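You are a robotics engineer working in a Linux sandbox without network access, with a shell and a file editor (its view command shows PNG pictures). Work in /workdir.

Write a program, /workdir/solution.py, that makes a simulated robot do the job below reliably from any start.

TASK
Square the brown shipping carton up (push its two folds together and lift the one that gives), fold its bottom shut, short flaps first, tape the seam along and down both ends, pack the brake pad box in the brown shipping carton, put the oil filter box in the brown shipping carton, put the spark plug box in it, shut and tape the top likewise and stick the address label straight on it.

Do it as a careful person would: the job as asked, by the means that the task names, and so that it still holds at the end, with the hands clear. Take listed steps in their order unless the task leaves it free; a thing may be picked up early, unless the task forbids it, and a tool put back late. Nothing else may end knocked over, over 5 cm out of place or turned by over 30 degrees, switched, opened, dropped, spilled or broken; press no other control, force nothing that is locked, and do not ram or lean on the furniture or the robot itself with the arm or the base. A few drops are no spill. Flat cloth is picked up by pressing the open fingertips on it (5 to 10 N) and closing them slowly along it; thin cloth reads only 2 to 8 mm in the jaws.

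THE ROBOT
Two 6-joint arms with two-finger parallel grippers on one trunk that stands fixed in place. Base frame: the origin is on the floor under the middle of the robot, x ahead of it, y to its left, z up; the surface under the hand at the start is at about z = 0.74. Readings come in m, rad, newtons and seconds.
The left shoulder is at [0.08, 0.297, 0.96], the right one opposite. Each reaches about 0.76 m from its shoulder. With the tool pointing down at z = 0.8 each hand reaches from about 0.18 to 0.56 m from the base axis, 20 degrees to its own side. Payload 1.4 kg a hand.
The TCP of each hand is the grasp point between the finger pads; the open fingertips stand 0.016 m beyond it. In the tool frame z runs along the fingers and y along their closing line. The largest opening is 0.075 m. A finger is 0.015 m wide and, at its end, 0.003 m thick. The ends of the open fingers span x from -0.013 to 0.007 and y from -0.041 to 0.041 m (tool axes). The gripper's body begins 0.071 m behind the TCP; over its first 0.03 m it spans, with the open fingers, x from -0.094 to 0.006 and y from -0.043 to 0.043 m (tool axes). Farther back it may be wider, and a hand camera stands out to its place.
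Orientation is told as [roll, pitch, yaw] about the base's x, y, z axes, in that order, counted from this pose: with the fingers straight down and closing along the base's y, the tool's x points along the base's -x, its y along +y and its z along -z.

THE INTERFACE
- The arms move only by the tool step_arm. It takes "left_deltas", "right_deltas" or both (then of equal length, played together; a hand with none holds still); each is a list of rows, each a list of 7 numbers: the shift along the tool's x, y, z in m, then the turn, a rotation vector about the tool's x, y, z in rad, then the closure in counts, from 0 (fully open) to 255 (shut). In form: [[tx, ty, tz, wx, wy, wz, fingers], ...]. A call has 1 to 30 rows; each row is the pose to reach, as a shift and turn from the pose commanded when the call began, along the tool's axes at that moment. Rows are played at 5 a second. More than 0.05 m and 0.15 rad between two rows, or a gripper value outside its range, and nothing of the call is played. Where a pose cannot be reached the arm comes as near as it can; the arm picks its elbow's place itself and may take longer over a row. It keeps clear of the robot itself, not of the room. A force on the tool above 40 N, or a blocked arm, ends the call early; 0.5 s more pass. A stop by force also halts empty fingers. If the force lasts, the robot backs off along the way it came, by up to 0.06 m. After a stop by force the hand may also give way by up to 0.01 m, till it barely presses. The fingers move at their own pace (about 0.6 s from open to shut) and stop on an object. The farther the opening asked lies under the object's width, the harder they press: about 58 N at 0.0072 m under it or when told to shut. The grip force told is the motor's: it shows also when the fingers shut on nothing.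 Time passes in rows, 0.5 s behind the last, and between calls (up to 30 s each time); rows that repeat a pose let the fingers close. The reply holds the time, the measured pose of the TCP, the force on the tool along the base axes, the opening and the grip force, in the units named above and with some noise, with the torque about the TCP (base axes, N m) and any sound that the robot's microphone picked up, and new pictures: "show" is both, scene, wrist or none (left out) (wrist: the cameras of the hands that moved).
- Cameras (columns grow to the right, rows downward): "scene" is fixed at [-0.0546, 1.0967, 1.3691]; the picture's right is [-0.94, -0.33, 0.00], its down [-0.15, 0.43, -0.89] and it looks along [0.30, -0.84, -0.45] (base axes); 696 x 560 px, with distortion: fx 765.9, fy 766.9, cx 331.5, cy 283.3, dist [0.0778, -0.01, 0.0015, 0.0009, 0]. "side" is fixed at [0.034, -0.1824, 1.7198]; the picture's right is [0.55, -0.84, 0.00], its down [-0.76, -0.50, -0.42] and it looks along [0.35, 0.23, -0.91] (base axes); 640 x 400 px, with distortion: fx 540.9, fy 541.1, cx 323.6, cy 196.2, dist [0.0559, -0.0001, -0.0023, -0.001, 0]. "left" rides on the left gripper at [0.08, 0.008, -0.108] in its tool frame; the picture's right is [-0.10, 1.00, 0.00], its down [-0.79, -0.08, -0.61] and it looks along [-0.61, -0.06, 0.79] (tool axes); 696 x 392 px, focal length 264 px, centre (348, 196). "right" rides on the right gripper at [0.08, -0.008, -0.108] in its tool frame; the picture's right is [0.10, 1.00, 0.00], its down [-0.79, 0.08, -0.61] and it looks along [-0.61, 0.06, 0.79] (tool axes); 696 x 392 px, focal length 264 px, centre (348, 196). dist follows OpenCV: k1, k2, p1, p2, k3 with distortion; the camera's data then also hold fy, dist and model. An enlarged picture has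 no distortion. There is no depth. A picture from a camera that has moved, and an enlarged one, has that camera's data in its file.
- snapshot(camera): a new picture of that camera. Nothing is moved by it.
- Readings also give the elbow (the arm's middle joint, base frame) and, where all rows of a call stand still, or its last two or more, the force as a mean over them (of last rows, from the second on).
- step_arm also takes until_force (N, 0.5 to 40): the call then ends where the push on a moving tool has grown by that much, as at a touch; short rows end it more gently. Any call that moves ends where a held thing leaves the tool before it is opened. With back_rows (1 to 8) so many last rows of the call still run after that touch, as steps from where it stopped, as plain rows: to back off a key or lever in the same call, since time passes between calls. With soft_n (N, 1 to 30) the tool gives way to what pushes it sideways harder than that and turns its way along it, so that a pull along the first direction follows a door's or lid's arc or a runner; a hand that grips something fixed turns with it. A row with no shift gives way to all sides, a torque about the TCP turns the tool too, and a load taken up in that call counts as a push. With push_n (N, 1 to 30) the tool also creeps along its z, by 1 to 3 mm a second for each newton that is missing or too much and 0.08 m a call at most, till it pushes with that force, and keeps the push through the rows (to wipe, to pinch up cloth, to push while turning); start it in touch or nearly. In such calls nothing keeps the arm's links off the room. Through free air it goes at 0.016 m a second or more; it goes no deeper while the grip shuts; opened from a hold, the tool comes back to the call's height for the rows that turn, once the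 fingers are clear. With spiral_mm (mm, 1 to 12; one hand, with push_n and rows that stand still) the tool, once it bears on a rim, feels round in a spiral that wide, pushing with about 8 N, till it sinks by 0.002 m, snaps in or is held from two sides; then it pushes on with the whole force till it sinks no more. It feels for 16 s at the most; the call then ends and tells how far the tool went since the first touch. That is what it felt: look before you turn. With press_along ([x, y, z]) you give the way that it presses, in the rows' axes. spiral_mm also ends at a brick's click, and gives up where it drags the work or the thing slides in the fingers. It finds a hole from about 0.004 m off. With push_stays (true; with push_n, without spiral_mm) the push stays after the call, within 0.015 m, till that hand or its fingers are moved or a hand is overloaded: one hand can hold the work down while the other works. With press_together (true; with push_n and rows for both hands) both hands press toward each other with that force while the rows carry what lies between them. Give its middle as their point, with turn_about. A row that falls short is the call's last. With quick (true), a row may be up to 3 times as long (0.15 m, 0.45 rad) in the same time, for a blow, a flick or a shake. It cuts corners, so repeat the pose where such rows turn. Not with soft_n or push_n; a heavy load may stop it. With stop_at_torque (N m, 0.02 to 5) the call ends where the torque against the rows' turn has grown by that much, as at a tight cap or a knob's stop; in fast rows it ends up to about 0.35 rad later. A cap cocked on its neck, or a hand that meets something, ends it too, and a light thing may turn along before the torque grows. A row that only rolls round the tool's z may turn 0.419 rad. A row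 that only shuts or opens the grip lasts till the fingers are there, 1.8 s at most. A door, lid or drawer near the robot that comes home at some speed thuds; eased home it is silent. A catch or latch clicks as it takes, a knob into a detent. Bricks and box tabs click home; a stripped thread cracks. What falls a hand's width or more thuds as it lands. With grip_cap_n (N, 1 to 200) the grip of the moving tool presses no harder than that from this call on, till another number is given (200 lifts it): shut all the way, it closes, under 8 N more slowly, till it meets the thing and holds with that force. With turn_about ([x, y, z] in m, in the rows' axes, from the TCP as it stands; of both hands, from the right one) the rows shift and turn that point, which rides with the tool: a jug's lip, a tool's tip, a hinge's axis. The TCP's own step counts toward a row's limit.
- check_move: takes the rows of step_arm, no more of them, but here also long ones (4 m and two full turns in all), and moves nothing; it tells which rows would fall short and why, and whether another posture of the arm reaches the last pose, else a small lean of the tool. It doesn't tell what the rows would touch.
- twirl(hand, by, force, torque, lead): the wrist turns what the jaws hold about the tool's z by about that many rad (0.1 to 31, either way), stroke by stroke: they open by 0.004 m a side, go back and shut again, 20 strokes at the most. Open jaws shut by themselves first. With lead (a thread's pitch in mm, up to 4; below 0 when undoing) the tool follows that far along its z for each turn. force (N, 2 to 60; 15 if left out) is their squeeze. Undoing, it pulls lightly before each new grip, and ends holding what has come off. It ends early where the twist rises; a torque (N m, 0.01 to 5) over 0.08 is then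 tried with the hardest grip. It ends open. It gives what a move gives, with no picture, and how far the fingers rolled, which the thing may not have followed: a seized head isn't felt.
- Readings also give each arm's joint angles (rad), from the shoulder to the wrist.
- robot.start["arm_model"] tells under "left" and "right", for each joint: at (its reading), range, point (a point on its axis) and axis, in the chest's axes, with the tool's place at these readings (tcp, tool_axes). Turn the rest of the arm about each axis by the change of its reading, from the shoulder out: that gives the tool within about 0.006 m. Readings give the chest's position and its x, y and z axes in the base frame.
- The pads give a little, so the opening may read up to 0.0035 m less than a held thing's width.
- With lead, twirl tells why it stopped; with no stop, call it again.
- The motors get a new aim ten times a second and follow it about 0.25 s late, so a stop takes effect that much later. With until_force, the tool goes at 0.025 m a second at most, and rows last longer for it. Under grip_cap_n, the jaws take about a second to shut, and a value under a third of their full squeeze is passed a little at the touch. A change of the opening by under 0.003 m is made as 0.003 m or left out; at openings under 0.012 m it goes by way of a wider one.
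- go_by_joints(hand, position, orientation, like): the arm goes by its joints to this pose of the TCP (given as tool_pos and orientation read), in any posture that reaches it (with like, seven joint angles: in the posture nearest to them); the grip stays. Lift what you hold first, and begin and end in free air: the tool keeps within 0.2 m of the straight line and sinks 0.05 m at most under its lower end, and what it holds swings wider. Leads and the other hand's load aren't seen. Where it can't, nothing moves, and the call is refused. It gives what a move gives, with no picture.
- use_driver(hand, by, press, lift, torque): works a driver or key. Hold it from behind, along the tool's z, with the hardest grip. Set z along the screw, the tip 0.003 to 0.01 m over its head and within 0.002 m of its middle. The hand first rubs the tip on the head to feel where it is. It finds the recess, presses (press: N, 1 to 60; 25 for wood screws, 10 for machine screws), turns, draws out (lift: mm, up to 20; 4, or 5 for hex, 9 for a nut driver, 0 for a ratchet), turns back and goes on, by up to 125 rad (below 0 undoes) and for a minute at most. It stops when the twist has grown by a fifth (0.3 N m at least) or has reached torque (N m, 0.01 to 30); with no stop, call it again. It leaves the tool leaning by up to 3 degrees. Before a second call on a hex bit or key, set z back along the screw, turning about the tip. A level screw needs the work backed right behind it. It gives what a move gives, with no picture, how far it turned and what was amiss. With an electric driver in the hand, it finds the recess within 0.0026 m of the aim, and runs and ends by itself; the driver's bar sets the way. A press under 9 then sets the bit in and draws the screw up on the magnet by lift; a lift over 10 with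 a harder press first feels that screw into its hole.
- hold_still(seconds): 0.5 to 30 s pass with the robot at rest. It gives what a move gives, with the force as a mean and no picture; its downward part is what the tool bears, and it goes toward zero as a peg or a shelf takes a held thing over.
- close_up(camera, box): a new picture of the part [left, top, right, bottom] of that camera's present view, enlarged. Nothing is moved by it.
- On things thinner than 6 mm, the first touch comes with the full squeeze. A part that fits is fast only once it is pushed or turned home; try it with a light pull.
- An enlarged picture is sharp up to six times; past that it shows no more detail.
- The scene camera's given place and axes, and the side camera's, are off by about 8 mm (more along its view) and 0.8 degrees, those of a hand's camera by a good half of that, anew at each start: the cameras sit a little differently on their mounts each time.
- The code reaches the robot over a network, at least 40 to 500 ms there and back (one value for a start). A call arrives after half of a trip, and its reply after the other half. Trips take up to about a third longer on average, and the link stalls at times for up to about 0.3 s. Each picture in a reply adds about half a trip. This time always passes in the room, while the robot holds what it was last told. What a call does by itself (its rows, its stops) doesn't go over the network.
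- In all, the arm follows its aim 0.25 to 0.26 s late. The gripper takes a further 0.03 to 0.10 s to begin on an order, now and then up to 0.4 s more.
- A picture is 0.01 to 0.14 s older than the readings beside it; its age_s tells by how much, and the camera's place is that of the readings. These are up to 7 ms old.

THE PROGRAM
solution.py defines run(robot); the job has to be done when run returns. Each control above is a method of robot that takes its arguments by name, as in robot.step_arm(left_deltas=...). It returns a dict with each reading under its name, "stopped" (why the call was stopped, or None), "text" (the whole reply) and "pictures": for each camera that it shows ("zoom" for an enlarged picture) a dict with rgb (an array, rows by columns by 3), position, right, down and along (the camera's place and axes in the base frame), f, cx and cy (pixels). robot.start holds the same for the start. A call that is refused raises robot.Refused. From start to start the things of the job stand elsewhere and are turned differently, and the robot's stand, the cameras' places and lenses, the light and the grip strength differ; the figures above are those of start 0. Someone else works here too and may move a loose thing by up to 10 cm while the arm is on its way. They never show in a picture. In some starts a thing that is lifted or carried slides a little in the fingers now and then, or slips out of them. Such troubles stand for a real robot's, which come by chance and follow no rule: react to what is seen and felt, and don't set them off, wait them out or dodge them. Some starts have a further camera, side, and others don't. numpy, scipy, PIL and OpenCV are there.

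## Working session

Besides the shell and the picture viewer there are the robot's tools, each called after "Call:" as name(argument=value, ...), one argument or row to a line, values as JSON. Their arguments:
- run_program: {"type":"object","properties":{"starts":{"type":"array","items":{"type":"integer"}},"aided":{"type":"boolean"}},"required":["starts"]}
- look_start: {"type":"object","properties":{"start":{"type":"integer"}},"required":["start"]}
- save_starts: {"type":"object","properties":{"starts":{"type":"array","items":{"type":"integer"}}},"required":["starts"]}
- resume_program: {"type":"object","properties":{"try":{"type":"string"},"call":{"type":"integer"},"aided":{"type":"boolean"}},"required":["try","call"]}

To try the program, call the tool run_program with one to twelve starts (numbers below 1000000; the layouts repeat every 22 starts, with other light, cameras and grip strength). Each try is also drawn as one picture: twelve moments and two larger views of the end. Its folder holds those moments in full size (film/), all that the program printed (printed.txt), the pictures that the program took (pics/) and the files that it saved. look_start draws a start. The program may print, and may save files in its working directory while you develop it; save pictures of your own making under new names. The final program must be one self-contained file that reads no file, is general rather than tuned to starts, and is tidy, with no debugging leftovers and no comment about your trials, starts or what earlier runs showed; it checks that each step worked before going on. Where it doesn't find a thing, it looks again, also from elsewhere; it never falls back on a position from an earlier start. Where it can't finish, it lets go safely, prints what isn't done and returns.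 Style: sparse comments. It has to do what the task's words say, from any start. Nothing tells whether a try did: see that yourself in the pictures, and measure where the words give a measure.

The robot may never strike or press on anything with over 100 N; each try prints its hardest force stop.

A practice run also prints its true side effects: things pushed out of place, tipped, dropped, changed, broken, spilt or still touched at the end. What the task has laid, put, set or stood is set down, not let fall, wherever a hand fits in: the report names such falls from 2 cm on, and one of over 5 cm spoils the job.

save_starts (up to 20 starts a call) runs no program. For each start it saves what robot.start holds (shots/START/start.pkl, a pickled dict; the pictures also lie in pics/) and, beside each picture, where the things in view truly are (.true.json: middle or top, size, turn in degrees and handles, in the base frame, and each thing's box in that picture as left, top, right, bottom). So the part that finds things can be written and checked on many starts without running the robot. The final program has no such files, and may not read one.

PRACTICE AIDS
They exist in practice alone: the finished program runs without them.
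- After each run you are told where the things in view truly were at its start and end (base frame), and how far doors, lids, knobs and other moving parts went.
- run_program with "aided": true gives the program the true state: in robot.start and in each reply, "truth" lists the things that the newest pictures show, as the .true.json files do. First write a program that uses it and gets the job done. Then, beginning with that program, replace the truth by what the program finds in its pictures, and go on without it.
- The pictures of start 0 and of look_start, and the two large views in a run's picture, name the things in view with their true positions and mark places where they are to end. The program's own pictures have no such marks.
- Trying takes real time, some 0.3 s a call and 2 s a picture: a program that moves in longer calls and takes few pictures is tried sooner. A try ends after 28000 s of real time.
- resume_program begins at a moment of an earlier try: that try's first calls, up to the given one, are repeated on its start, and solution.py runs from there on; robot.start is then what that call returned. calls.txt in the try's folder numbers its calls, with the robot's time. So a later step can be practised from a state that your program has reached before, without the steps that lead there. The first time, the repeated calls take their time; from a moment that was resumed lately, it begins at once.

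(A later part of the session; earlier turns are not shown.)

```bash
cd /workdir && cat src/g_job.py
```

```text
# ---------------------------------------------------------------- the job

class Job:
    def __init__(self, robot):
        self.body = Body(robot)
        self.carton = None

    def note_carton(self):
        self.body.boxes.update({"carton " + name: box for name, box in self.carton.panels().items()})

    def floor_frame(self):
        """The frame on the table under the middle of the lying carton's front wall."""
        carton = self.carton
        middle = apply(carton.T, sum(carton.corners()[:2]) / 2)
        return pose((*middle[:2], TABLE), rz(azimuth(carton.T[:3, 1]) - math.pi / 2))

    @staticmethod
    def on_fold(B, angle):
        """The right hand with its fingertips on the fold between the right and back walls, at this wall angle."""
        R = rx(rad(np.interp(deg(angle), (0, 90, 150), (28, 35, 15)))) @ down(0, rad(15))
        return B @ tip_at(vec(0, -LENGTH / 2 - WIDTH * math.cos(angle), BOARD + WIDTH * math.sin(angle)), R, TIP + (0, 0.003, 0))

    def bend(self, B, start, end, along, backstop=False, speed=0.07):
        """Carries the fold along its arc, bearing on the right wall toward its hinge."""
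        wall = B[:3, :3] @ vec(0, -math.cos(end), math.sin(end))
        across = B[:3, :3] @ vec(0, math.sin(end), math.cos(end))
        push = {"right": -along * wall + (3.5 * min(1.0, end) if end > start else 0) * across}
        if backstop:
            push["left"] = -0.8 * (push["right"] @ B[:3, 1]) * B[:3, 1] - 3 * UP
        angles = np.linspace(start, end, 2 + int(abs(end - start) / 0.15))[1:]
        return self.body.move(right=[self.on_fold(B, a) for a in angles], push=push, speed=speed)

    def open_carton(self):
        body, B = self.body, self.floor_frame()
        y = B[:3, 1]
        stop = B @ tip_at(vec(0, LENGTH / 2 + 0.014, 0), rx(rad(-28)) @ down(0, rad(15)))
        beside = shifted(self.on_fold(B, rad(2)), -0.016 * y)
        body.go(shifted(stop, 0.035 * UP), shifted(beside, 0.03 * UP), grip=dict.fromkeys(SIDES, SHUT))
        body.move(shifted(stop, 0.018 * UP), shifted(beside, 0.01 * UP), speed=0.05)
        for side in SIDES:
            body.touch(side, -0.03 * UP)
        lift = body.right.tip[2] + 0.0058 - apply(beside, TIP)[2]
        B = shifted(B, (apply(inv(B), body.left.tip)[1] - 0.003 - LENGTH / 2) * y + lift * UP)
        hook = self.on_fold(B, rad(2))
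        body.move(right=[shifted(beside, lift * UP), shifted(hook, -0.002 * y)], push={"left": -3 * UP}, speed=0.03)
        body.move(right=shifted(hook, -0.007 * y), speed=0.03, hold=1)
        self.check('before settle')
        body.settle("right", tolerance=0.0012, along=UP, tries=5)
        self.check('settled')
        self.bend(B, rad(2), rad(2), 10, True)
        self.check('squeeze')
        angle = rad(2)
        for end, along, speed in ((8, 26, 0.02), (25, 15, 0.04), (60, 12, 0.07), (90, 9, 0.07)):
            self.bend(B, angle, rad(end), along, True, speed)
            angle = rad(end)
            self.check(f'arc {end}')
        body.move(left=[shifted(stop, 0.02 * y + 0.02 * UP), shifted(stop, 0.17 * y + 0.16 * UP)], push={"left": np.zeros(3)}, speed=0.2)
        return B

    def overbend(self, B, to):
        body = self.body
        self.bend(B, rad(90), rad(115), 8)
        self.check('115')
        self.bend(B, rad(115), to, 4)
        body.move(right=body.right.aim, hold=2)
        self.check('bent')
        self.bend(B, to, rad(90), 2, speed=0.1)
        self.check('back')
        body.move(right=shifted(body.right.aim, 0.04 * UP - 0.02 * B[:3, 1]), push={"right": np.zeros(3)})
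        self.check('free')

    def level_frame(self):
        """The frame in the carton's middle with y toward its left wall and z up."""
        T = self.carton.T
        return pose(T[:3, 3], rz(azimuth(T[:3, 1]) - math.pi / 2))

    def carry(self, frames):
        """Pinches the carton's end walls and takes its level frame through the given poses."""
        body, L = self.body, frames[0]

        def hand(side, lean, pitch, off=0.0):
            R = ry(-rad(pitch)) @ rx(-SIGN[side] * rad(lean)) @ DOWN_POSE
            return tip_at(vec(0, SIGN[side] * (LENGTH / 2 + BOARD + 0.003 + off), 0), R)
        options = [(lean, pitch) for lean in (38, 45, 52) for pitch in (55, 45, 65, 35, 75, 25, 15)]
        chosen = {side: body.best(side, options, lambda o: [F @ hand(side, *o, 0.01) for F in frames], ignore=("carton",), width=0)
                  for side in SIDES}
        print(chosen)
        extra = dict.fromkeys(SIDES, 0.0)
        hands = lambda Fs, off=0.0: {side: [F @ hand(side, *chosen[side][0], off + extra[side]) for F in Fs] for side in SIDES}
        squeeze = lambda F: {side: -SIGN[side] * 8 * F[:3, 1] for side in SIDES}
        body.go(**{side: T[0] for side, T in hands([L], 0.025).items()}, grip=dict.fromkeys(SIDES, SHUT))
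        body.move(**hands([L], -0.002), speed=0.04)
        body.move(**hands([L]), push=squeeze(L), rows=3, hold=1)
        self.check('pinched')
        over = sum(SIGN[side] * (arm.tip - apply(arm.aim, TIP)) @ L[:3, 1] for side, arm in body.arm.items())
        extra = dict.fromkeys(SIDES, over / 2)
        print('over', over)
        body.move(**hands([L]))
        body.move(**hands(frames[1:-1]), push=squeeze(frames[-1]), speed=0.1)
        self.check('turned')
        body.move(**hands(frames[-1:]), speed=0.05, hold=1)
        self.check('down')
        body.move(**hands(frames[-1:], 0.002), push=dict.fromkeys(SIDES, np.zeros(3)), rows=3)
        body.move(**hands(frames[-1:], 0.03), speed=0.08)
        self.check('released')
        self.carton.T = frames[-1] @ inv(L) @ self.carton.T
        self.note_carton()

    def turn(self, spot, height):
        """Turns the carton's near side up and sets it down with its middle at this height."""
        L = self.level_frame()
        goal, top = shifted(spot, height * UP), TABLE + 0.17
        frames = [L, pose((*L[:2, 3], top - 0.02), L[:3, :3] @ ry(rad(8)))]
        frames += [pose((*blend(L, goal, t)[:2, 3], top), blend(L, goal, t)[:3, :3] @ ry(rad(90 * t))) for t in (0.25, 0.5, 0.75, 1)]
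        self.carry(frames + [goal @ pose(R=ry(rad(90)))])

    def place(self, spot):
        L = self.level_frame()
        goal = pose((*spot[:2, 3], L[2, 3]), spot[:3, :3])
        self.carry([L] + [shifted(blend(L, goal, t), 0.018 * UP) for t in (0, 0.5, 1)] + [goal])

    def fold_flap(self, side, long, wait):
        """One hand folds the upright flap on its side while the other bears against the opposite wall."""
        body, L, mate = self.body, self.level_frame(), OTHER[side]
        out = SIGN[side] * (vec(1, 0, 0) if long else vec(0, 1, 0))
        half = ((WIDTH if long else LENGTH) + BOARD) / 2
        hinge = half * out + HINGE["front" if long else "left"] * UP
        facing = lambda a: out * math.cos(a) + UP * math.sin(a)

        def on_flap(a, R, off=0.0):
            radius = np.interp(deg(a), (50, 90), (0.063, 0.053))
            return L @ tip_at(hinge + radius * facing(a + math.pi / 2) + (0.004 + off) * facing(a), R)

        def on_wall(R, off=0.0):
            return L @ tip_at(0.034 * UP - (half + 0.004 + off) * out, R)

        def leaning(away):
            return [rot(rad(lean) * np.cross(UP, away)) @ down(rad(yaw), rad(pitch))
                    for yaw in (0, -90, -110, -130) for lean in (20, 0, 35) for pitch in (15, 40, 55)]
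        arc = np.radians([0, 45, 90])
        R, m = body.best(side, leaning(out), lambda R: [on_flap(a, R, 0.028) for a in arc[:1]], width=0,
                         also=lambda R: body.merit(side, [on_flap(a, R) for a in arc], ("carton",), 0))
        Rb, mb = body.best(mate, leaning(-out), lambda R: [on_wall(R, 0.028)], width=0,
                           also=lambda R: body.merit(mate, [on_wall(R)], ("carton",), 0))
        print(side, R[:, 2], m, Rb[:, 2], mb)
        body.go(**{side: on_flap(0, R, 0.022), mate: on_wall(Rb, 0.022)}, grip=dict.fromkeys(SIDES, SHUT))
        body.move(**{side: on_flap(0, R), mate: on_wall(Rb)}, speed=0.05)
        angle, force = 0.0, 7.0 if long else 5.0
        for _ in range(12):
            aim = min(math.pi / 2, angle + rad(20))
            push = -force * L[:3, :3] @ facing(max(aim, rad(25)))
            body.move(**{side: on_flap(aim, R)}, push={side: push, mate: -push * (1, 1, 0)}, speed=0.06, hold=1, rows=2)
            give = (apply(inv(L), body.arm[mate].tip) @ out + half + 0.004) * out
            tip = apply(inv(L), body.arm[side].tip) - give - hinge
            angle = math.atan2(-tip @ out, tip[2]) + 0.004 / np.linalg.norm(tip)
            force = np.clip(force + 10 * (aim - angle - 0.03), 3, 14)
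            self.check(f'fold {deg(angle):.0f} f={force:.1f} r={np.linalg.norm(tip):.3f} give={give @ out:.3f}')
            if angle > rad(80):
                break
        body.move(**{side: on_flap(math.pi / 2, R, -0.003)}, push={side: -(force + 1) * UP, mate: np.zeros(3)}, hold=5 * wait)
        self.check('pressed')
        body.move(**{side: [on_flap(rad(a), R, 0.004) for a in (65, 45, 25)], mate: [on_wall(Rb, 0.022)]}, push={side: np.zeros(3)})
        self.check('back')

    def hold_flaps(self, along=0.07, force=12):
        body, L = self.body, self.level_frame()
        T = L @ tip_at(vec(0, along, HINGE["front"] + BOARD), down(rad(-90), rad(38)))
        body.go(left=shifted(T, 0.06 * UP), grip={"left": OPEN})
        body.move(left=shifted(T, 0.035 * UP), speed=0.05)
        body.move(left=T, push={"left": -10 * UP}, speed=0.04, hold=1)
        self.check('down')
        body.move(push={"left": -force * UP}, grip={"left": 0.034}, rows=3, hold=2)
        self.check('held')

    def seize_gun(self, G, H):
        body = self.body
        body.boxes.update(gun_boxes(G))
        body.go(right=shifted(G @ H, 0.06 * UP), grip={"right": 0.06})
        body.move(right=shifted(G @ H, 0.008 * UP), speed=0.08)
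        body.settle("right")
        body.move(right=G @ H, speed=0.04)
        print('width', body.grip("right", SHUT))
        for name in gun_boxes(G):
            del body.boxes[name]
        body.right.carried = np.c_[apply(inv(H), GUN_BALLS[:, :3]), GUN_BALLS[:, 3]]
        body.right.weight, body.right.weight_at = GUN_WEIGHT, apply(inv(H), (0.12, 0.015, 0.029))

    def lay_gun(self, G, H):
        body = self.body
        body.move(right=shifted(G @ H, 0.002 * UP), speed=0.04, hold=1)
        body.right.weight, body.right.carried = 0.0, np.zeros((0, 4))
        body.move(right=G @ H, hold=1)
        body.grip("right", 0.06)
        body.move(right=shifted(G @ H, 0.07 * UP))
        body.boxes.update(gun_boxes(G))

    def swing_gun(self, G, angle):
        body = self.body
        frames = [turned(G, apply(G, ROLL), t * angle * UP) for t in (0, 0.5, 1)]
        options = [pose((0.03, 0, 0.024), down(0, rad(p))) for p in (30, 15, 45, 0)]
        H, merit = body.best("right", options, lambda H: [shifted(F @ H, z * UP) for F in frames for z in (0, 0.07)], ignore=("gun", "table"))
        print('swing', merit)
        self.seize_gun(G, H)
        body.move(right=[shifted(F @ H, 0.025 * UP) for F in frames], speed=0.08)
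        self.lay_gun(frames[-1], H)
        return frames[-1]

    def gun_pose(self, L, along, height, tilt, across=0.0):
        """The gun upright over the seam, with its roller here and its handle leaning ahead by the tilt."""
        R = axes(vec(-1, 0, 0), x=vec(0, -math.sin(tilt), -math.cos(tilt)))
        return L @ pose(vec(across, along, HINGE["front"] + BOARD + height), R) @ pose(-ROLLER)

    def on_short_flap(self, L, side, angle, pitch, radius=0.055):
        s = SIGN[side]
        roll = np.interp(deg(angle), (0, 100, 140), (20, 20, 3))
        inward, outward = vec(0, -s * math.sin(angle), math.cos(angle)), vec(0, s * math.cos(angle), math.sin(angle))
        point = vec(-0.026, s * (LENGTH + BOARD) / 2, HINGE[side]) + radius * inward + (BOARD / 2 + 0.002) * outward
        return L @ tip_at(point, rx(-s * rad(roll)) @ down(0, pitch * np.interp(deg(angle), (0, 90, 130), (1, 1, 0))))

    def fold_short(self, to):
        body, L = self.body, self.level_frame()
        pitch = rad(15)
        arc = lambda a, b: {side: [self.on_short_flap(L, side, t, pitch) for t in np.linspace(a, b, 2 + int(abs(b - a) / 0.25))] for side in SIDES}
        body.go(**{side: self.on_short_flap(L, side, rad(-20), pitch) for side in SIDES}, grip=dict.fromkeys(SIDES, SHUT))
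        for angle in to:
            body.move(**arc(rad(-10) if angle == to[0] else rad(20), angle), speed=0.07, hold=2)
            self.check(f'folded {deg(angle):.0f}')
            body.move(**arc(angle, rad(20)), speed=0.12, hold=1)
            self.check('back')

    def slide_flat(self, target):
        """Drags the flat carton under both hands' fingertips until its floor frame is the target."""
        body, B = self.body, self.floor_frame()
        spots = {"left": vec(0, 0.06, 0.011), "right": vec(0, -0.17, 0.011)}
        tips, pulls = {}, {}
        for side, spot in spots.items():
            ends = apply(B, spot), apply(target, spot)
            options = [down(yaw, pitch) for pitch in (0.2, 0.5, 0) for yaw in (0, 0.4, -0.4)]
            R, _ = body.best(side, options, lambda R: [tip_at(p + 0.03 * UP, R) for p in ends], ignore=("carton",), width=0)
            tips[side], pulls[side] = tip_at(ends[0], R), ends[1] - ends[0]
        body.go(*(shifted(tips[side], 0.025 * UP) for side in SIDES), grip=dict.fromkeys(SIDES, SHUT))
        for side in SIDES:
            body.touch(side, -0.04 * UP)
        rest = {side: body.arm[side].aim for side in SIDES}
        body.move(push={side: -3 * UP + 2.5 * unit(pulls[side]) for side in SIDES})
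        body.move(*(shifted(rest[side], pulls[side]) for side in SIDES), speed=0.08, hold=1)
        self.check('dragged')
        body.move(*(shifted(body.arm[side].aim, 0.05 * UP) for side in SIDES), push=dict.fromkeys(SIDES, np.zeros(3)))

    def grasps(self, name):
        """Tool poses in a box's own frame that take it across its width."""
        size = GOODS[name]
        turns = range(4) if size[0] == size[1] else (0, 2)
        return [pose((0, 0, 0.012 - size[2] / 2), down(k * math.pi / 2, rad(pitch))) @ pose(-TIP)
                for pitch in (0, 15, -15, 30, 45) for k in turns]

    def shift_box(self, name, places):
        """Moves a box to the first of the places that a hand can serve well."""
        body = self.body
        T, half = body.boxes.pop(name)
        lifted = lambda P: [P, shifted(P, 0.06 * UP)]
        options = [(body.merit(side, lifted(T @ H), ("table",)), side, H) for side in SIDES for H in self.grasps(name)]
        options = sorted((o for o in options if o[0] > 0.1), key=lambda o: -round(o[0], 1))[:6]
        plans = [(min(merit, body.merit(side, lifted(P @ H), ("table",)), 0.6) - 0.01 * k, side, H, P)
                 for merit, side, H in options for k, place in enumerate(places)
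                 for P in (pose((*place, T[2, 3]), rz(a) @ T[:3, :3]) for a in (0, 0.6, -0.6, 1.2, -1.2))]
        merit, side, H, P = max(plans, key=lambda plan: plan[0])
        print(name, merit, side, P[:3, 3])
        body.boxes[name] = T, half
        body.go(**{side: shifted(T @ H, 0.06 * UP)}, grip={side: OPEN})
        del body.boxes[name]
        body.move(**{side: T @ H}, speed=0.08, hold=1)
        print('width', body.grip(side, SHUT, 12))
        body.move(**{side: shifted(T @ H, 0.08 * UP)})
        body.arm[side].carried = np.array([(*apply(inv(H), (x, 0, 0)), half[1] * 1.2) for x in (half[1] - half[0], half[0] - half[1])])
        body.go(**{side: shifted(P @ H, 0.05 * UP)})
        body.move(**{side: shifted(P @ H, 0.012 * UP)}, speed=0.08)
        body.touch(side, -0.025 * UP)
        body.grip(side, OPEN)
        body.arm[side].carried = np.zeros((0, 4))
        body.move(**{side: shifted(P @ H, 0.08 * UP)})
        body.boxes[name] = P, half

    def make_room(self):
        body, B = self.body, self.floor_frame()
        x = max(0.38, min(B[0, 3] + 0.02, 0.5))
        feeder = body.boxes.get("feeder")
        y = 0.02 if feeder is None or feeder[0][0, 3] > x + 0.2 else max(0.02, feeder[0][1, 3] + 0.06 + 0.255 + 0.1)
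        target = pose((x, y, TABLE))
        zones = [(blend(B, target, t) @ pose((0, -0.075, 0)), vec(0.137, 0.19, 1)) for t in (0.3, 0.6, 1)]
        zones.append((target @ pose((0, 0.1, 0)), vec(0.137, 0.09, 1)))
        for name in GOODS:
            T, half = body.boxes[name]
            outline = apply(T, half * np.array(list(itertools.product((-1, 0, 1), (-1, 1), (0,)))))
            if min(box_distance(outline, zone).min() for zone in zones) < 0:
                grid = np.array([(px, py, TABLE) for px in np.arange(x - 0.04, 0.66, 0.03) for py in np.arange(0.1, y + 0.33, 0.03)])
                clear = np.min([box_distance(grid, zone) for zone in zones]
                               + [box_distance(grid, body.boxes[other]) - 0.03 for other in GOODS if other != name], 0)
                grid = grid[clear > np.linalg.norm(half[:2]) + 0.005]
                self.shift_box(name, grid[np.argsort(np.linalg.norm(grid[:, :2] - (0.42, 0.3), axis=1))][:8, :2])
        if (np.array(gap(B, target)) > (0.015, 0.08)).any():
            self.slide_flat(target)
        print('target', target[:3, 3])
```

```bash
cd /workdir && cat src/e_vision.py src/f_models.py
```

```text
# ---------------------------------------------------------------- fitting models to pictures

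# Log ratios of red and blue to green, counted from the table's: middle, and the way along which shade spreads them.
HUES = {"table": ((0, 0), (0.01, -0.04)), "card": ((0.165, -0.15), (0.03, -0.06)), "tape": ((0.33, -0.56), (0.04, -0.13)),
        "red": ((0.8, 0.08), (0.3, -0.05)), "blue": ((-0.27, 0.66), (0.09, -0.17)), "yellow": ((0.13, -0.9), (0.03, -0.3)),
        "grey": ((-0.055, 0.175), (0.035, -0.07))}
TONES = {"white": ("grey", 1), "dark": ("grey", -1)}
COLOURS = [*HUES, *TONES]


class Prism:
    def __init__(self, outline, low, high, colour):
        a = np.asarray(outline, float)
        b = np.roll(a, -1, 0)
        out = np.array([unit((d[1], -d[0])) for d in b - a])
        self.normals = np.vstack([np.c_[out, np.zeros(len(a))], UP, -UP])
        self.offsets = np.r_[(out * a).sum(1), high, -low]
        at = lambda p, z: np.c_[p, np.full(len(p), z)]
        self.edges = np.concatenate([np.stack(e, 1) for e in ((at(a, low), at(b, low)), (at(a, high), at(b, high)), (at(a, low), at(a, high)))])
        self.colour = COLOURS.index(colour)


def block(half, colour, middle=(0, 0, 0)):
    outline = np.array([(1, 1), (-1, 1), (-1, -1), (1, -1)]) * half[:2] + middle[:2]
    return Prism(outline, middle[2] - half[2], middle[2] + half[2], colour)


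def drum(middle, radius, half, colour, sides=24):
    return Prism([middle[:2] + radius * heading(a)[:2] for a in np.arange(sides) * 2 * math.pi / sides], middle[2] - half, middle[2] + half, colour)


def cast(origin, rays, parts):
    """Depth, part and face normal that each ray meets first."""
    depth, index, normal = np.full(len(rays), 9.0), np.full(len(rays), -1), np.zeros((len(rays), 3))
    for k, (T, prism) in enumerate(parts):
        normals = prism.normals @ T[:3, :3].T
        slope = rays @ normals.T
        t = (prism.offsets - normals @ (origin - T[:3, 3])) / (slope + 1e-12)
        entries = np.where(slope < 0, t, -9)
        enter = entries.max(1)
        hit = (enter > 0) & (enter < np.where(slope < 0, 9, t).min(1)) & (enter < depth)
        depth[hit], index[hit], normal[hit] = enter[hit], k, normals[entries[hit].argmax(1)]
    return depth, index, normal


def nudge(p):
    return pose(p[:3], rot(p[3:6]))


class Unknown:
    """Numbers to be estimated, with what is believed of them beforehand."""

    def __init__(self, value, spread):
        self.value = np.array(value, float)
        self.expect(spread)

    def expect(self, spread):
        self.mean, self.trust = self.value.copy(), np.diag(1 / (np.ones(len(self.value)) * spread) ** 2)


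class Thing(Unknown):
    def __init__(self, value, spread, prisms, frames):
        super().__init__(value, spread)
        self.prisms, self.frames = prisms, frames

    def parts(self):
        return list(zip(self.frames(self.value), self.prisms))


class View:
    """A picture without distortion; where gives the camera's pose from the unknowns, balls hide what is behind the robot."""

    def __init__(self, picture, unknowns, where, balls, tint=None):
        self.focal, self.centre = vec(picture["f"], picture.get("fy", picture["f"])), vec(picture["cx"], picture["cy"]) - 0.5
        rgb, self.margin = np.asarray(picture["rgb"], np.float32), 3
        if picture.get("dist") is not None:
            K = np.vstack([np.c_[np.diag(self.focal), self.centre], UP])
            maps = cv2.initUndistortRectifyMap(K, np.array(picture["dist"], float), None, K, rgb.shape[1::-1], cv2.CV_32FC1)
            rgb = cv2.remap(rgb, *maps, cv2.INTER_CUBIC, borderMode=cv2.BORDER_REPLICATE).clip(0, 255)
            self.margin = 12
        self.rgb, self.size = rgb, vec(*rgb.shape[1::-1])
        self.unknowns, self.where, self.balls = unknowns, where, balls
        log = np.log(cv2.GaussianBlur(rgb, (0, 0), 0.8) + 6)
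        self.image = np.dstack([cv2.GaussianBlur(log[..., ::2] - log[..., 1:2], (0, 0), 0.7), log.mean(2)])
        self.tint = self.table_tint() if tint is None else tint
        self.image -= np.float32([*self.tint, np.percentile(self.image[..., 2], 75)])

    def table_tint(self):
        pixels = self.project(np.stack([*np.mgrid[0.3:0.7:0.01, -0.6:0.5:0.01], np.full((40, 110), TABLE)], -1))[0]
        values = self.sample(pixels)[self.inside(pixels)]
        red, blue, light = values.T
        pale = values[(light > 4.2) & (blue < -0.12) & (blue + 1.7 * red < -0.03) & (np.abs(red - 0.08) < 0.09), :2]
        tint = np.median(pale, 0) if len(pale) > 30 else vec(0.075, -0.22)
        for _ in range(4):
            near = pale[np.linalg.norm(pale - tint, axis=1) < 0.05]
            tint = np.median(near, 0) if len(near) else tint
        return tint

    @property
    def T(self):
        return self.where(*(u.value for u in self.unknowns))

    def project(self, points, T=None):
        local = apply(inv(self.T if T is None else T), points)
        return local[..., :2] / np.maximum(local[..., 2:], 1e-3) * self.focal + self.centre, local[..., 2]

    def rays(self, pixels):
        return np.insert((pixels - self.centre) / self.focal, 2, 1, -1) @ self.T[:3, :3].T

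    def inside(self, pixels):
        return ((pixels > self.margin) & (pixels < self.size - 1 - self.margin)).all(-1)

    def hidden(self, rays, depth):
        centres, radii = self.balls[0] - self.T[:3, 3], self.balls[1]
        length = np.linalg.norm(rays, axis=1)
        ahead = rays @ centres.T / length[:, None]
        near = (centres ** 2).sum(1) - ahead ** 2 < radii ** 2
        return (near & (ahead > radii) & (ahead - radii < (depth * length)[:, None])).any(1)

    def sample(self, pixels):
        return cv2.remap(self.image, np.float32(pixels), None, cv2.INTER_LINEAR, borderMode=cv2.BORDER_REPLICATE)

    @staticmethod
    def likeness(values):
        """How much each pixel looks like each of the colours."""
        blur = 0.035 + 0.03 * np.clip(-values[..., 2] - 0.5, 0, 2)
        odds = []
        for middle, spread in HUES.values():
            off, way, long = values[..., :2] - np.float32(middle), np.float32(unit(spread)), np.linalg.norm(spread)
            wide = blur + 0.25 * long
            square = (off @ way) ** 2 / (long ** 2 + blur ** 2) + (off @ np.float32([way[1], -way[0]])) ** 2 / wide ** 2
            odds.append((1 + square / 6) ** -4)
        odds = np.stack(odds, -1)
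        odds /= odds.sum(-1, keepdims=True) + 1e-3
        light = np.clip(2 * values[..., 2:] + 2.2, 0, 1)
        odds[..., :1] *= np.clip(2 * values[..., 2:] + 3.2, 0.2, 1)
        return np.concatenate([odds, odds[..., -1:] * light, odds[..., -1:] * (1 - light)], -1)

    def outline(self, parts, step):
        """Points on the parts' visible edges: part, place, picture normal, and the colours inside and outside."""
        T, rows = self.T, []
        for k, (P, prism) in enumerate(parts):
            ends = apply(P, prism.edges)
            reach = np.maximum(np.linalg.norm(ends.mean(1) - T[:3, 3], axis=1), 0.1)
            counts = np.ceil(np.linalg.norm(ends[:, 1] - ends[:, 0], axis=1) * self.focal[0] / reach / step - 0.3).astype(int)
            edge = np.repeat(np.arange(len(ends)), counts)
            t = (np.arange(len(edge)) - np.repeat(np.cumsum(counts) - counts, counts) + 0.5) / counts[edge]
            way = ends[edge, 1] - ends[edge, 0]
            rows.append(np.c_[np.full(len(edge), k), ends[edge, 0] + t[:, None] * way, way])
        rows = np.vstack(rows)
        pixels, depth = self.project(rows[:, 1:4])
        keep = self.inside(pixels) & (depth > 0.03)
        keep[keep] = ~self.hidden(self.rays(pixels[keep]), depth[keep])
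        part, points, pixels, depth = rows[keep, 0].astype(int), rows[keep, 1:4], pixels[keep], depth[keep]
        normal = (self.project(points + 1e-3 * rows[keep, 4:])[0] - pixels)[:, ::-1] * (1, -1)
        normal /= np.linalg.norm(normal, axis=1, keepdims=True) + 1e-12
        probes = self.rays(pixels + vec(-3, -0.1, 0.1, 3)[:, None, None] * normal)
        far, index, face = (a.reshape(4, len(part), *a.shape[1:]) for a in cast(T[:3, 3], probes.reshape(-1, 3), parts))
        own = (index == part) & (np.abs(far - depth) < 0.004)
        colour = np.r_[[prism.colour for _, prism in parts], -1][index]
        same_face = lambda a, b: ((face[a] * face[b]).sum(1) > 0.85) & (np.abs(far[a] - far[b]) < 0.02)
        rim = (colour[1] != colour[2]) & (colour[0] == colour[1]) & (colour[2] == colour[3])
        crease = (colour == colour[0]).all(0) & ~same_face(1, 2) & same_face(0, 1) & same_face(2, 3)
        keep, flip = (own[1] | own[2]) & (rim | crease), ~own[1]
        normal[flip] *= -1
        return [a[keep] for a in (part, points, normal, np.where(flip, colour[2], colour[1]), np.where(flip, colour[1], colour[2]))]

    def match(self, parts, reach, step=7):
        """Where the picture shows the parts' edges: part, model point, picture normal, found pixel and confidence."""
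        part, points, normal, inner, outer = self.outline(parts, step)
        if not len(part):
            return part, points, normal, normal, np.zeros(0)
        t = np.arange(-reach - 4, reach + 5)
        pixels = self.project(points)[0]
        lines = pixels[:, None] + t[:, None] * normal[:, None]
        values = sum(self.sample(lines + side * normal[:, None, ::-1] * (1, -1)) for side in (-1.5, 0, 1.5)) / 3
        odds = ndimage.uniform_filter1d(self.likeness(values), 3, axis=1)
        row, crease = np.arange(len(part)), (inner == outer)[:, None]
        within, beyond = odds[row, :, inner], odds[row, :, outer]
        beyond = np.where(crease, beyond, (1 - within) * np.where(outer[:, None] < 0, 1, 0.25 + 0.75 * beyond))
        slope = np.linalg.norm((values[:, 2:] - values[:, :-2]) * (2, 2, 1), axis=2)
        middle, before, after = slope[:, 3:-3], slope[:, 2:-4], slope[:, 4:-2]
        score = within[:, 1:-7] * beyond[:, 7:-1] * middle ** 2 / (middle ** 2 + 0.012) * (middle >= np.maximum(before, after))
        score *= self.inside(lines[:, 4:-4])
        k = (score * np.exp(-(t[4:-4] / reach) ** 2)).argmax(1)
        shift = t[4:-4][k] + 0.5 * (after - before)[row, k] / np.maximum((2 * middle - before - after)[row, k], 1e-3)
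        confidence = score[row, k] * np.where(crease[:, 0], 0.4 * (reach < 9), 1)
        return part, points, normal, pixels + np.clip(shift, -reach, reach)[:, None] * normal, np.where(confidence > 0.1, confidence, 0)


def twists(frames, value):
    """How frames shift and turn, about the base's origin, with each of the numbers that give them."""
    base = np.linalg.inv(np.array(frames(value)))
    D = np.array([np.array(frames(value + 1e-5 * e)) @ base for e in np.eye(len(value))]) / 1e-5
    return np.stack([D[..., 0, 3], D[..., 1, 3], D[..., 2, 3], D[..., 2, 1], D[..., 0, 2], D[..., 1, 0]], -1).transpose(1, 2, 0)


def fit(views, things, free, reaches):
    """Adjusts the free unknowns until the things' edges lie on the pictures'; returns how much of each thing was confirmed."""
    starts = np.cumsum([0] + [len(u.value) for u in free])
    columns = {id(u): slice(a, b) for u, a, b in zip(free, starts, starts[1:])}
    owner = np.concatenate([[k] * len(thing.prisms) for k, thing in enumerate(things)])
    for reach in reaches:
        parts = [part for thing in things for part in thing.parts()]
        found = [view.match(parts, math.ceil(reach)) for view in views]
        undo = np.linalg.inv([T for T, _ in parts])
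        for scale in (reach / 2, reach / 3, reach / 4):
            moved = np.array([T for thing in things for T in thing.frames(thing.value)]) @ undo
            motion = np.zeros((len(parts), 6, starts[-1]))
            for k, thing in enumerate(things):
                if id(thing) in columns:
                    motion[owner == k, :, columns[id(thing)]] = twists(thing.frames, thing.value)
            normal_matrix = block_diag(*(u.trust for u in free))
            pull = normal_matrix @ np.concatenate([u.mean - u.value for u in free])
            seen = np.zeros((len(things), len(views), 2))
            for v, (view, (part, points, normal, pixels, confidence)) in enumerate(zip(views, found)):
                T, points = view.T, (moved[part, :3, :3] @ points[..., None])[..., 0] + moved[part, :3, 3]
                at, depth = view.project(points)
                miss = ((pixels - at) * normal).sum(1)
                slope = np.c_[normal * view.focal, -(normal * (at - view.centre)).sum(1)] / depth[:, None] @ T[:3, :3].T
                lever = np.c_[slope, np.cross(points, slope)]
                J = np.einsum("ni,nij->nj", lever, motion[part])
                values = [u.value for u in view.unknowns]
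                for k, u in enumerate(view.unknowns):
                    if id(u) in columns:
                        J[:, columns[id(u)]] -= lever @ twists(lambda p: [view.where(*values[:k], p, *values[k + 1:])], u.value)[0]
                weight = confidence / (1 + (miss / max(scale, 0.8)) ** 2) ** 2 / max(scale, 1.5) ** 2
                normal_matrix += J.T @ (J * weight[:, None])
                pull += J.T @ (miss * weight)
                np.add.at(seen[:, v], owner[part], np.c_[(confidence > 0) & (np.abs(miss) < 2), np.ones(len(part))])
            step = np.linalg.solve(normal_matrix, pull)
            for u in free:
                u.value = u.value + step[columns[id(u)]]
    covariance = np.linalg.inv(normal_matrix)
    for u in free:
        u.covariance = covariance[columns[id(u)], columns[id(u)]]
    for thing, counts in zip(things, seen):
        thing.seen = counts


# ---------------------------------------------------------------- models of the things

def on_table(p):
    return pose((p[0], p[1], TABLE), rz(p[2]))


def rigid(p, spread, prisms, offsets=None):
    offsets = offsets or [np.eye(4)] * len(prisms)
    return Thing(p, spread, prisms, lambda p: [on_table(p) @ T for T in offsets])


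def table_model(p):
    """Origin in the middle of the front edge, x away from the robot."""
    return rigid(p, (0.1, 0.2, 0.2), [block(vec(0.3, 0.6, 0.0125), "table", (0.3, 0, -0.0125))])


def leaflet_model(p):
    """Origin in the middle of the board's foot, x away from the robot."""
    return rigid(p, (0.05, 0.05, 0.2), [block(vec(0.001, 0.21, 0.148), "white", (0, 0, 0.148))], [pose(R=ry(rad(27)))])


def goods_model(name, p):
    colour = dict(zip(GOODS, ("red", "blue", "yellow")))[name]
    return rigid(p, (0.03, 0.03, 0.5), [block(GOODS[name] / 2, colour, (0, 0, GOODS[name][2] / 2))])


def feeder_model(p):
    return rigid(p, (0.03, 0.03, 0.3), [block(FEEDER / 2 - (0.001, 0.001, 0.0005), "dark", (0, 0, FEEDER[2] / 2)),
                                        block(LABEL / 2 + (0, 0, 0.0002), "white", (-0.026, 0, FEEDER[2]))])


def gun_prisms():
    return [block(vec(0.0625, 0.011, 0.017), "red", (0, 0, 0.029)), drum(ROLL, ROLL_RADIUS, 0.024, "tape"),
            drum(ROLL, 0.037, 0.0245, "red"), drum(ROLLER, ROLLER_RADIUS, 0.026, "dark", 12)]


def gun_model(p):
    return rigid(p, (0.03, 0.03, 0.3), gun_prisms())
```

```bash
cd /workdir && cat dev/hooks.py dev/b.sh dev/x3.py dev/x4.py dev/x5.py dev/x9.py dev/x11.py dev/fake.py dev/lib.py dev/vl.py dev/lg.py
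```

```text
import base64, pickle, re, time
np.set_printoptions(precision=4, suppress=True, linewidth=200)
LOG = []
TRUTH = {}
SEEN = {}
COUNT = [0]
_call = Body.call
def note_truth(r):
    if r.get('truth') is not None:
        SEEN.clear(); SEEN.update({t['name'].replace('brown shipping carton ', ''): t for t in r['truth']}); TRUTH.update(SEEN)
def call(self, name, **kw):
    t = time.time()
    r = _call(self, name, **kw)
    COUNT[0] += 1; note_truth(r)
    LOG.append(dict(n=COUNT[0], name=name, kw=kw, r={k: v for k, v in r.items() if k != 'pictures'}, real=time.time() - t,
                    pics={k: {a: b for a, b in p.items() if a != 'rgb'} for k, p in (r.get('pictures') or {}).items()}, aim={s: a.aim.copy() for s, a in self.arm.items()}))
    if r.get('stopped') and 'as much as was asked' not in r['stopped']: print('  STOP', COUNT[0], r['stopped'][:90])
    for x in r['text'].split('\n'):
        if not re.match(r'(clock|taken|hardest|stops so|left_|right_|chest|stopped|\w+ joints allow|[\d.]+ times|$)', x): print('  msg', COUNT[0], x[:170])
    return r
Body.call = call
def mark(job, tag):
    robot, job.body.robot = job.body.robot, None
    pickle.dump(dict(n=COUNT[0], job=plain(job), truth=TRUTH), open(f'state_{tag}.pkl', 'wb')); job.body.robot = robot
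    print('MARK', tag, COUNT[0], 't', next((l['r']['clock'] for l in LOG[::-1] if 'clock' in l['r']), 0))
def plain(o):
    if type(o).__module__ == Body.__module__ and not isinstance(o, type): return {'@': type(o).__name__, 'v': {k: plain(v) for k, v in vars(o).items() if k not in ('left', 'right') and not (k == 'body' and type(o).__name__ != 'Job')}}
    if isinstance(o, dict): return {k: plain(v) for k, v in o.items()}
    if isinstance(o, list): return [plain(v) for v in o]
    return o
def unplain(d):
    if isinstance(d, dict) and '@' in d:
        o = object.__new__(globals()[d['@']]); vars(o).update({k: unplain(v) for k, v in d['v'].items()}); return o
    if isinstance(d, dict): return {k: unplain(v) for k, v in d.items()}
    if isinstance(d, list): return [unplain(v) for v in d]
    return d
def begin(robot):
    job = Job(robot)
    if 'STATE' in globals():
        import zlib
        d = pickle.loads(zlib.decompress(base64.b64decode(STATE))); COUNT[0] = d['n']; TRUTH.update(d['truth'])
        old = unplain(d['job'])
        for s in SIDES: vars(job.body.arm[s]).update(vars(old.body.arm[s]))
        job.body.boxes = old.body.boxes
        for k, v in vars(old).items():
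            if k == 'eyes': vars(job.eyes).update(vars(v))
            elif k != 'body': setattr(job, k, v)
    note_truth(robot.start)
    return job
def save(): pickle.dump(LOG, open('log.pkl', 'wb'))
def true_carton(T=None, guess=None):
    T = SEEN if T is None else T
    angle = next((rad(T[k]['now']) if k != 'back wall' else math.pi - rad(T[k]['now']) for k in ('left wall', 'right wall', 'back wall') if k in T), guess.angle if guess else rad(2))
    c = Carton(np.eye(4), angle, guess.flaps if guess else None)
    for w, e in c.flaps:
        if f'{w} {e} flap' in T: c.flaps[w, e] = rad(T[f'{w} {e} flap']['now'])
    A, B = [], []
    for k, (P, _) in c.panels().items():
        n = 'brown shipping carton' if k == 'front' else k + (' flap' if ' ' in k else ' wall')
        if n in T and (k != 'front' or T[n]['size'][2] < 0.01): A.append(P[:3, 3]); B.append(T[n]['centre'])
    if len(A) < 3: return guess
    A, B = np.array(A), np.array(B)
    R = Rotation.align_vectors(B - B.mean(0), A - A.mean(0))[0].as_matrix()
    c.T = pose(B.mean(0) - R @ A.mean(0), R); c.res = np.abs(apply(c.T, A) - B).max()
    return c
def brief(job, tag=''):
    c = true_carton(guess=job.carton); b = job.body
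    fl = ' '.join(f'{w[0]}{e[0]}={deg(a):.0f}' for (w, e), a in c.flaps.items() if abs(a) > 0.04)
    k = int(np.argmax(np.abs(c.T[2, :3])))
    print(f"#{COUNT[0]} {tag}: th={deg(c.angle):.0f} {fl} c={c.T[:3,3].round(3)} yaw={deg(azimuth(c.T[:3,1]))-90:.0f} turn={deg(math.atan2(-c.T[2,0],c.T[2,2])):.0f} tilt={deg(math.asin(c.T[2,1])):.0f} FL={b.left.force.round().astype(int)} FR={b.right.force.round().astype(int)}")
def err(arm): return f"e={np.round(1000*(arm.pose[:3,3]-arm.aim[:3,3]),1)} dq={np.round(np.degrees(arm.q-arm.aim_q),1)} F={arm.force} w={arm.width}"
def zoom(job, cam, pt, size):
    b = job.body
    p = b.robot.start['pictures'].get(cam) if cam in ('scene', 'side') else None
    if p is None: p = b.call('snapshot', camera=cam)['pictures'][cam]
    d = pt - p['position']; z = d @ p['along']; u = p['cx'] + p['f'] * (d @ p['right']) / z; v = p['cy'] + p['f'] * (d @ p['down']) / z
    w = size * p['f'] / z; h = w * p['rgb'].shape[0] / p['rgb'].shape[1]
    try: b.call('close_up', camera=cam, box=[int(max(0, u - w)), int(max(0, v - h)), int(min(p['rgb'].shape[1], u + w)), int(min(p['rgb'].shape[0], v + h))])
    except b.robot.Refused as e: print(e)
def check(job, tag):
    brief(job, tag + ' ' + ' '.join(f"{s[0]}e={np.round(1000*(a.pose[:3,3]-a.aim[:3,3])).astype(int)}" for s, a in job.body.arm.items()))
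Job.check = check
def true_pose(t, z=None): return pose((*t['centre'][:2], TABLE if z is None else z), rz(rad(t['yaw'])))
def sense(job, *cams):
    for c in cams: job.body.call('snapshot', camera=c)
    job.carton = true_carton(guess=job.carton); job.note_carton()
    B = job.body.boxes
    for n, size in GOODS.items():
        if n in TRUTH: B[n] = (true_pose(TRUTH[n], TRUTH[n]['centre'][2]), size / 2)
    if 'label feeder' in TRUTH: B.update(feeder_boxes(true_pose(TRUTH['label feeder']) @ pose(R=rz(math.pi / 2))))
    elif 'address label' in TRUTH: B.update(feeder_boxes(true_pose(TRUTH['address label']) @ pose(R=rz(math.pi / 2)) @ pose((0.026, 0, 0))))
    if 'red tape gun' in SEEN and SEEN['red tape gun']['centre'][2] < 0.775:
        g = SEEN['red tape gun']; job.gun = pose((*g['handles'][0][:2], TABLE), rz(rad(g['yaw']))); B.update(gun_boxes(job.gun))
def true_gun(guess):
    g = TRUTH['red tape gun']; h = vec(*g['handles'][0])
    a, b = unit(guess[:3, :3] @ vec(0.094, 0.0175, 0)), unit(g['centre'] - h)
    R = rot(np.cross(a, b)) @ guess[:3, :3]
    return pose(h - R @ vec(0, 0, 0.029), R)
def gun_report(job, tag):
    b = job.body; L = pose(true_carton(guess=job.carton).T[:3, 3], job.level_frame()[:3, :3]); G = b.right.pose @ inv(job.H)
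    at = lambda G: (apply(inv(L), apply(G, ROLLER)) - (0, 0, 0.0543)).round(3)
    brief(job, f"{tag} aim={at(b.right.aim @ inv(job.H))} read={at(G)} true={at(true_gun(G))}")
SHOTS = []
def keep(job, pictures, tag):
    for cam, p in pictures.items():
        SHOTS.append(dict(n=COUNT[0], tag=tag, cam=cam, pic={k: cv2.imencode('.png', v)[1] if k == 'rgb' else v for k, v in p.items()}, truth=dict(TRUTH), seen=list(SEEN),
                          arms={s: dict(pose=a.pose.copy(), q=a.q.copy(), width=a.width) for s, a in job.body.arm.items()}))
def save():
    pickle.dump(LOG, open('log.pkl', 'wb')); pickle.dump(SHOTS, open('shots.pkl', 'wb'))
#!/bin/sh
# usage: dev/b.sh experiment.py [state.pkl]
cd /workdir
cat src/[a-y]_*.py dev/hooks.py > solution.py
if [ -n "$2" ]; then python3 -c "import sys,zlib,base64;print('STATE=%r'%base64.b64encode(zlib.compress(open('$2','rb').read())).decode())" >> solution.py; fi
cat $1 >> solution.py
python3 -c "import solution"
def run(robot):
    job = begin(robot); body = job.body
    try:
        for s in SIDES: body.home(s)
        sense(job, 'scene', 'right')
        job.make_room()
        sense(job, 'scene'); job.check('placed'); mark(job, 'placed')
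        B = job.open_carton()
        job.overbend(B, rad(146))
        sense(job, 'scene'); mark(job, 'bent')
        if abs(job.carton.angle - rad(90)) > rad(15): return
        job.turn(pose((max(0.38, job.carton.T[0, 3]), 0.02, TABLE)), 0.127)
        sense(job, 'scene'); mark(job, 'turned')
        job.fold_short([rad(90), rad(120), rad(140)])
        sense(job, 'scene'); mark(job, 'short')
    finally: save()
def run(robot):
    job = begin(robot); body = job.body
    try:
        sense(job, 'scene'); L = job.level_frame(); pitch = rad(15)
        arc = lambda a, b, r=0.055: {side: [job.on_short_flap(L, side, t, pitch, r) for t in np.linspace(rad(a), rad(b), 2 + int(abs(b - a) / 15))] for side in SIDES}
        for angle, wait, r in ((140, 15, 0.055), (160, 0, 0.05), (175, 0, 0.045)):
            body.move(**arc(30, angle, r), speed=0.07, hold=2)
            job.check(f'folded {angle}')
            if wait: body.call('hold_still', seconds=wait); job.check('held')
            body.move(**arc(angle, 30, r), speed=0.12, hold=1)
            job.check('back')
            body.call('hold_still', seconds=3); job.check('later')
        mark(job, 'short2')
    finally: save()
def run(robot):
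    job = begin(robot); body = job.body
    try:
        for side in SIDES:
            job.fold_flap(side, True, 3); sense(job, 'scene')
        sense(job, 'scene'); mark(job, 'long')
        if min(job.carton.flaps[w, 'bottom'] for w in ('front', 'back')) < rad(35): return
        body.go(pose((0.33, 0.27, 1.0), down(-0.3, 0.3)), pose((0.38, -0.48, 0.95), down(-0.6, 0.1)), grip=dict.fromkeys(SIDES, OPEN))
        sense(job, 'right')
        G = job.gun
        options = [(rad(a), pose((0.03, 0, 0.024), down(math.pi, -rad(p)))) for a in range(0, 60, 5) for p in (20, 10, 30)]
        (a, H), merit = body.best('right', options, lambda o: [shifted(turned(G, apply(G, ROLL), o[0] * UP) @ o[1], z * UP) for z in (0, 0.07)], ignore=('gun', 'table'))
        G2 = job.swing_gun(G, a)
        sense(job, 'right'); mark(job, 'swung')
        job.seize_gun(job.gun, H); job.H = H
        body.move(right=shifted(job.gun @ H, 0.12 * UP), hold=1)
        sense(job, 'scene'); mark(job, 'lifted')
        job.hold_flaps()
        sense(job, 'scene'); mark(job, 'held')
        L = job.level_frame()
        body.go(right=job.gun_pose(L, -0.16, -0.045, 0) @ H)
        sense(job, 'scene', 'side', 'left'); print(err(body.right), TRUTH['red tape gun']); mark(job, 'ready')
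    finally: save()
def run(robot):
    job = begin(robot); body = job.body
    try:
        H = pose((0.035, 0, 0.024), down(math.pi, -rad(10)))
        job.hold_flaps()
        L = job.level_frame()
        for _ in range(3):
            job.seize_gun(job.gun, H); job.H = H
            if body.move(right=shifted(job.gun @ H, 0.10 * UP), speed=0.07, hold=1) and body.right.width > 0.015: break
            body.right.weight, body.right.carried = 0.0, np.zeros((0, 4)); sense(job, 'right')
        body.go(right=job.gun_pose(L, -0.16, -0.04, 0) @ H)
        sense(job, 'right', 'scene'); L = job.level_frame(); gun_report(job, 'ready')
        job.H = H = inv(true_gun(body.right.pose @ inv(H))) @ body.right.pose
        print('H', H, deg(math.asin(H[2, 0])))
        body.right.push_at = apply(inv(H), ROLLER)
        body.move(right=job.gun_pose(L, -0.135, -0.045, 0) @ H); body.settle('right'); gun_report(job, 'near'); mark(job, 'ready')
        s = L[:3, 1]; off = np.zeros(3)
        def to(u, h, phi, fs, fz, cam=None):
            p = vec(0, u, h) + off
            body.move(right=job.gun_pose(L, p[1], p[2], rad(phi), p[0]) @ H, push={'right': fs * s - fz * UP}, speed=0.04, hold=1, rows=2); gun_report(job, f'{u:.3f} {h}')
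            now = apply(inv(L) @ body.right.pose @ inv(H), ROLLER) - (0, 0, 0.0543)
            off[0] -= 0.7 * now[0]
            if cam: zoom(job, cam, apply(L, (0, u, 0.05)), 0.13)
        to(-0.119, -0.045, 0, 0, 0)
        to(-0.119, -0.045, 0, 3, 0)
        to(-0.119, -0.02, 0, 2.5, -1)
        to(-0.119, 0.005, 3, 2, -1)
        to(-0.117, 0.018, 5, 1.5, -0.5)
        to(-0.098, 0.016, 10, 1, 0)
        to(-0.095, 0.012, 12, 1, 4)
        to(-0.07, 0.012, 15, 1, 6)
        to(-0.04, 0.012, 15, 1, 8)
        to(-0.01, 0.012, 15, 1, 9, 'scene')
        job.off = off; mark(job, 'half')
        body.move(left=shifted(body.left.aim, 0.03 * UP), push={'left': np.zeros(3)}, speed=0.04); job.check('left up')
        body.move(left=shifted(body.left.aim, 0.05 * UP + 0.06 * s + 0.04 * L[:3, 0]))
        body.go(left=pose((0.33, 0.6, 0.98), down(0.7, 0.3)))
        job.check('left away'); zoom(job, 'scene', apply(L, (0, 0, 0.05)), 0.16); mark(job, 'alone')
        for u, phi in ((0.02, 22), (0.05, 30), (0.08, 38), (0.10, 44)): to(u, 0.012, phi, 1, 7)
        zoom(job, 'scene', apply(L, (0, 0, 0.05)), 0.16); job.off = off; mark(job, 'end')
        to(0.108, 0.012, 45, 1, 1)
        to(0.125, 0.006, 45, 0.5, 0)
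        to(0.125, -0.015, 45, 0, 0.5)
        to(0.122, -0.035, 45, -0.5, 1)
        to(0.122, -0.05, 45, -0.5, 1, 'scene')
        job.off = off; mark(job, 'down')
        for phi in (35, 25, 15, 5): to(0.122 + 0.0269 * max(0, math.sin(rad(32 - phi))), -0.05, phi, -0.5, 1)
        zoom(job, 'scene', apply(L, (0, 0.1, 0.03)), 0.16)
        to(0.17, -0.05, 5, 0, 0, 'scene')
    finally: save()
SURVEY = [((0.26, 0.42, 0.98), 20, 0, 0), ((0.42, 0.42, 0.96), -35, 0, 10), ((0.44, 0.24, 0.97), -95, -5, -10),
          ((0.42, 0.14, 0.93), -20, 15, -40), ((0.27, 0.14, 0.99), -15, 0, 0), ((0.36, 0.27, 0.9), -30, 20, 25)]
def run(robot):
    job = begin(robot); body = job.body
    try:
        for s in SIDES: body.home(s)
        body.boxes['unknown'] = (pose((0.8, 0, 0.74)), vec(0.7, 1.2, 0.08))
        body.boxes.update(leaflet_boxes(pose((0.54, -0.1, TABLE))))
        keep(job, robot.start['pictures'], 'start')
        for (x, y, z), yaw, pitch, roll in SURVEY:
            body.go(**{s: pose((x, SIGN[s] * y + (-0.08 if s == 'right' else 0.0), z), rx(SIGN[s] * rad(roll)) @ down(SIGN[s] * rad(yaw), rad(pitch))) for s in SIDES}, settle=False)
            for s in SIDES: keep(job, body.call('snapshot', camera=s)['pictures'], 'survey')
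        for s in robot.start['pictures']:
            if s not in SIDES: keep(job, body.call('snapshot', camera=s)['pictures'], 'survey')
    finally: save()
"""Offline stand-in: arms follow their aims exactly."""
from lib import *
import lib, time
exec(open('/workdir/dev/hooks.py').read())
CLOCK=[0.0]
def fake_call(self, name, **kw):
    COUNT[0]+=1
    n=max([len(kw.get(s+'_deltas',[])) for s in SIDES]); CLOCK[0]+=n/5+0.8
    for a in self.arm.values():
        a.pose=a.aim.copy(); a.q=a.aim_q.copy(); a.width=max(a.opening,0.022 if 'grip_cap_n' in kw else 0)
        if solve(a.side,a.aim)[1]<0: print('  !! unreachable',a.side,a.aim[:3,3],round(solve(a.side,a.aim)[1],2))
    return {'stopped':None}
Body.call=fake_call
def fake_touch(self, side, way, force=7):
    self.move(**{side: shifted(self.arm[side].aim, 0.55*way)}); return True
Body.touch=fake_touch
Job.check=lambda job,tag:None
def resume(path):
    d=pickle.load(open(path,'rb')); job=unplain(d['job']); b=job.body; b.left,b.right=b.arm['left'],b.arm['right']; TRUTH.update(d['truth']); return job
import sys,glob,pickle,json,os
_src=''.join(open(f).read() for f in sorted(glob.glob('/workdir/src/[a-y]_*.py')))
open('/tmp/_lib_src.py','w').write(_src)
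exec(compile(_src,'/tmp/_lib_src.py','exec'))
np.set_printoptions(precision=4,suppress=True,linewidth=200)
def start(s): return pickle.load(open(f'/workdir/shots/{s}/start.pkl','rb'))
def truth(s):
    T={}
    for p in glob.glob(f'/workdir/shots/{s}/pics/*.true.json'):
        for t in json.load(open(p))['things']: T[t['name'].replace('brown shipping carton ','')]=t
    return T
class R0:
    start=start(0)
from lib import *
import dv
from PIL import Image
def cam_pose(p): 
    R=Rotation.from_matrix(np.column_stack([p['right'],p['down'],p['along']])).as_matrix(); return pose(p['position'],R)
def draw(view,things,reach=4,scale=1):
    im=cv2.resize(np.clip(view.rgb,0,255).astype('u1'),None,fx=scale,fy=scale); parts=[p for t in things for p in t.parts()]
    part,points,normal,pix,conf=view.match(parts,reach); at=view.project(points)[0]
    P=lambda p:tuple(np.round((p+0.5)*scale-0.5).astype(int).tolist())
    for a,b,c in zip(at,pix,conf):
        if c>0: cv2.line(im,P(a),P(b),(255,255,0),1)
        cv2.circle(im,P(a),1,(0,255,0) if c>0 and np.linalg.norm(a-b)<2 else (255,0,255),-1)
    return im
def sheet(ims,cols,w,out='/tmp/m.png'):
    ims=[cv2.resize(i,(w,int(i.shape[0]*w/i.shape[1])),interpolation=cv2.INTER_AREA) for i in ims]; rows=[]
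    for k in range(0,len(ims),cols):
        h=max(i.shape[0] for i in ims[k:k+cols]); r=np.zeros((h,w*cols,3),'u1')
        for j,i in enumerate(ims[k:k+cols]): r[:i.shape[0],j*w:(j+1)*w]=i
        rows.append(r)
    Image.fromarray(np.vstack(rows)).save(out)
PAL=np.array([(230,220,160),(150,90,40),(255,140,0),(255,0,0),(0,0,255),(255,255,0),(0,0,0),(255,255,255),(60,60,80)])
def classes(view): return np.clip(view.likeness(view.image)@PAL,0,255).astype('u1')
import sys
from lib import *
L=pickle.load(open(sys.argv[1]+'/log.pkl','rb')); a,b=int(sys.argv[2]),int(sys.argv[3]); what=sys.argv[4:] or ['left','right']
for l in L:
    if a<=l['n']<=b:
        r=l['r']; o=f"{l['n']} {l['name'][:4]} t={r.get('clock')} n={max(len(l['kw'].get(s+'_deltas',[])) for s in SIDES)}"
        for s in SIDES:
            if s in what and s+'_tool_pos' in r:
                R=Rotation.from_euler("xyz", r[s+"_orientation"]).as_matrix()@DOWN_POSE; T=pose(r[s+'_tool_pos'],R)
                o+=f" | {s[0]} tip={apply(T,TIP).round(3)} e={np.round(1000*(T[:3,3]-l['aim'][s][:3,3])).astype(int)} F={np.round(r[s+'_wrist_force']).astype(int)} w={r[s+'_grip_width']}"
        for t in r.get('truth') or []:
            if any(w in t['name'] for w in what if w not in SIDES) and 'flap' not in t['name'] and 'wall' not in t['name'] and 'inside' not in t['name']: o+=f" | {t['name'][:9]} {t['centre']} y{t['yaw']} t{t.get('tilt')} {t.get('handles','')}"
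        print(o, (r.get('stopped') or '')[:60])
```

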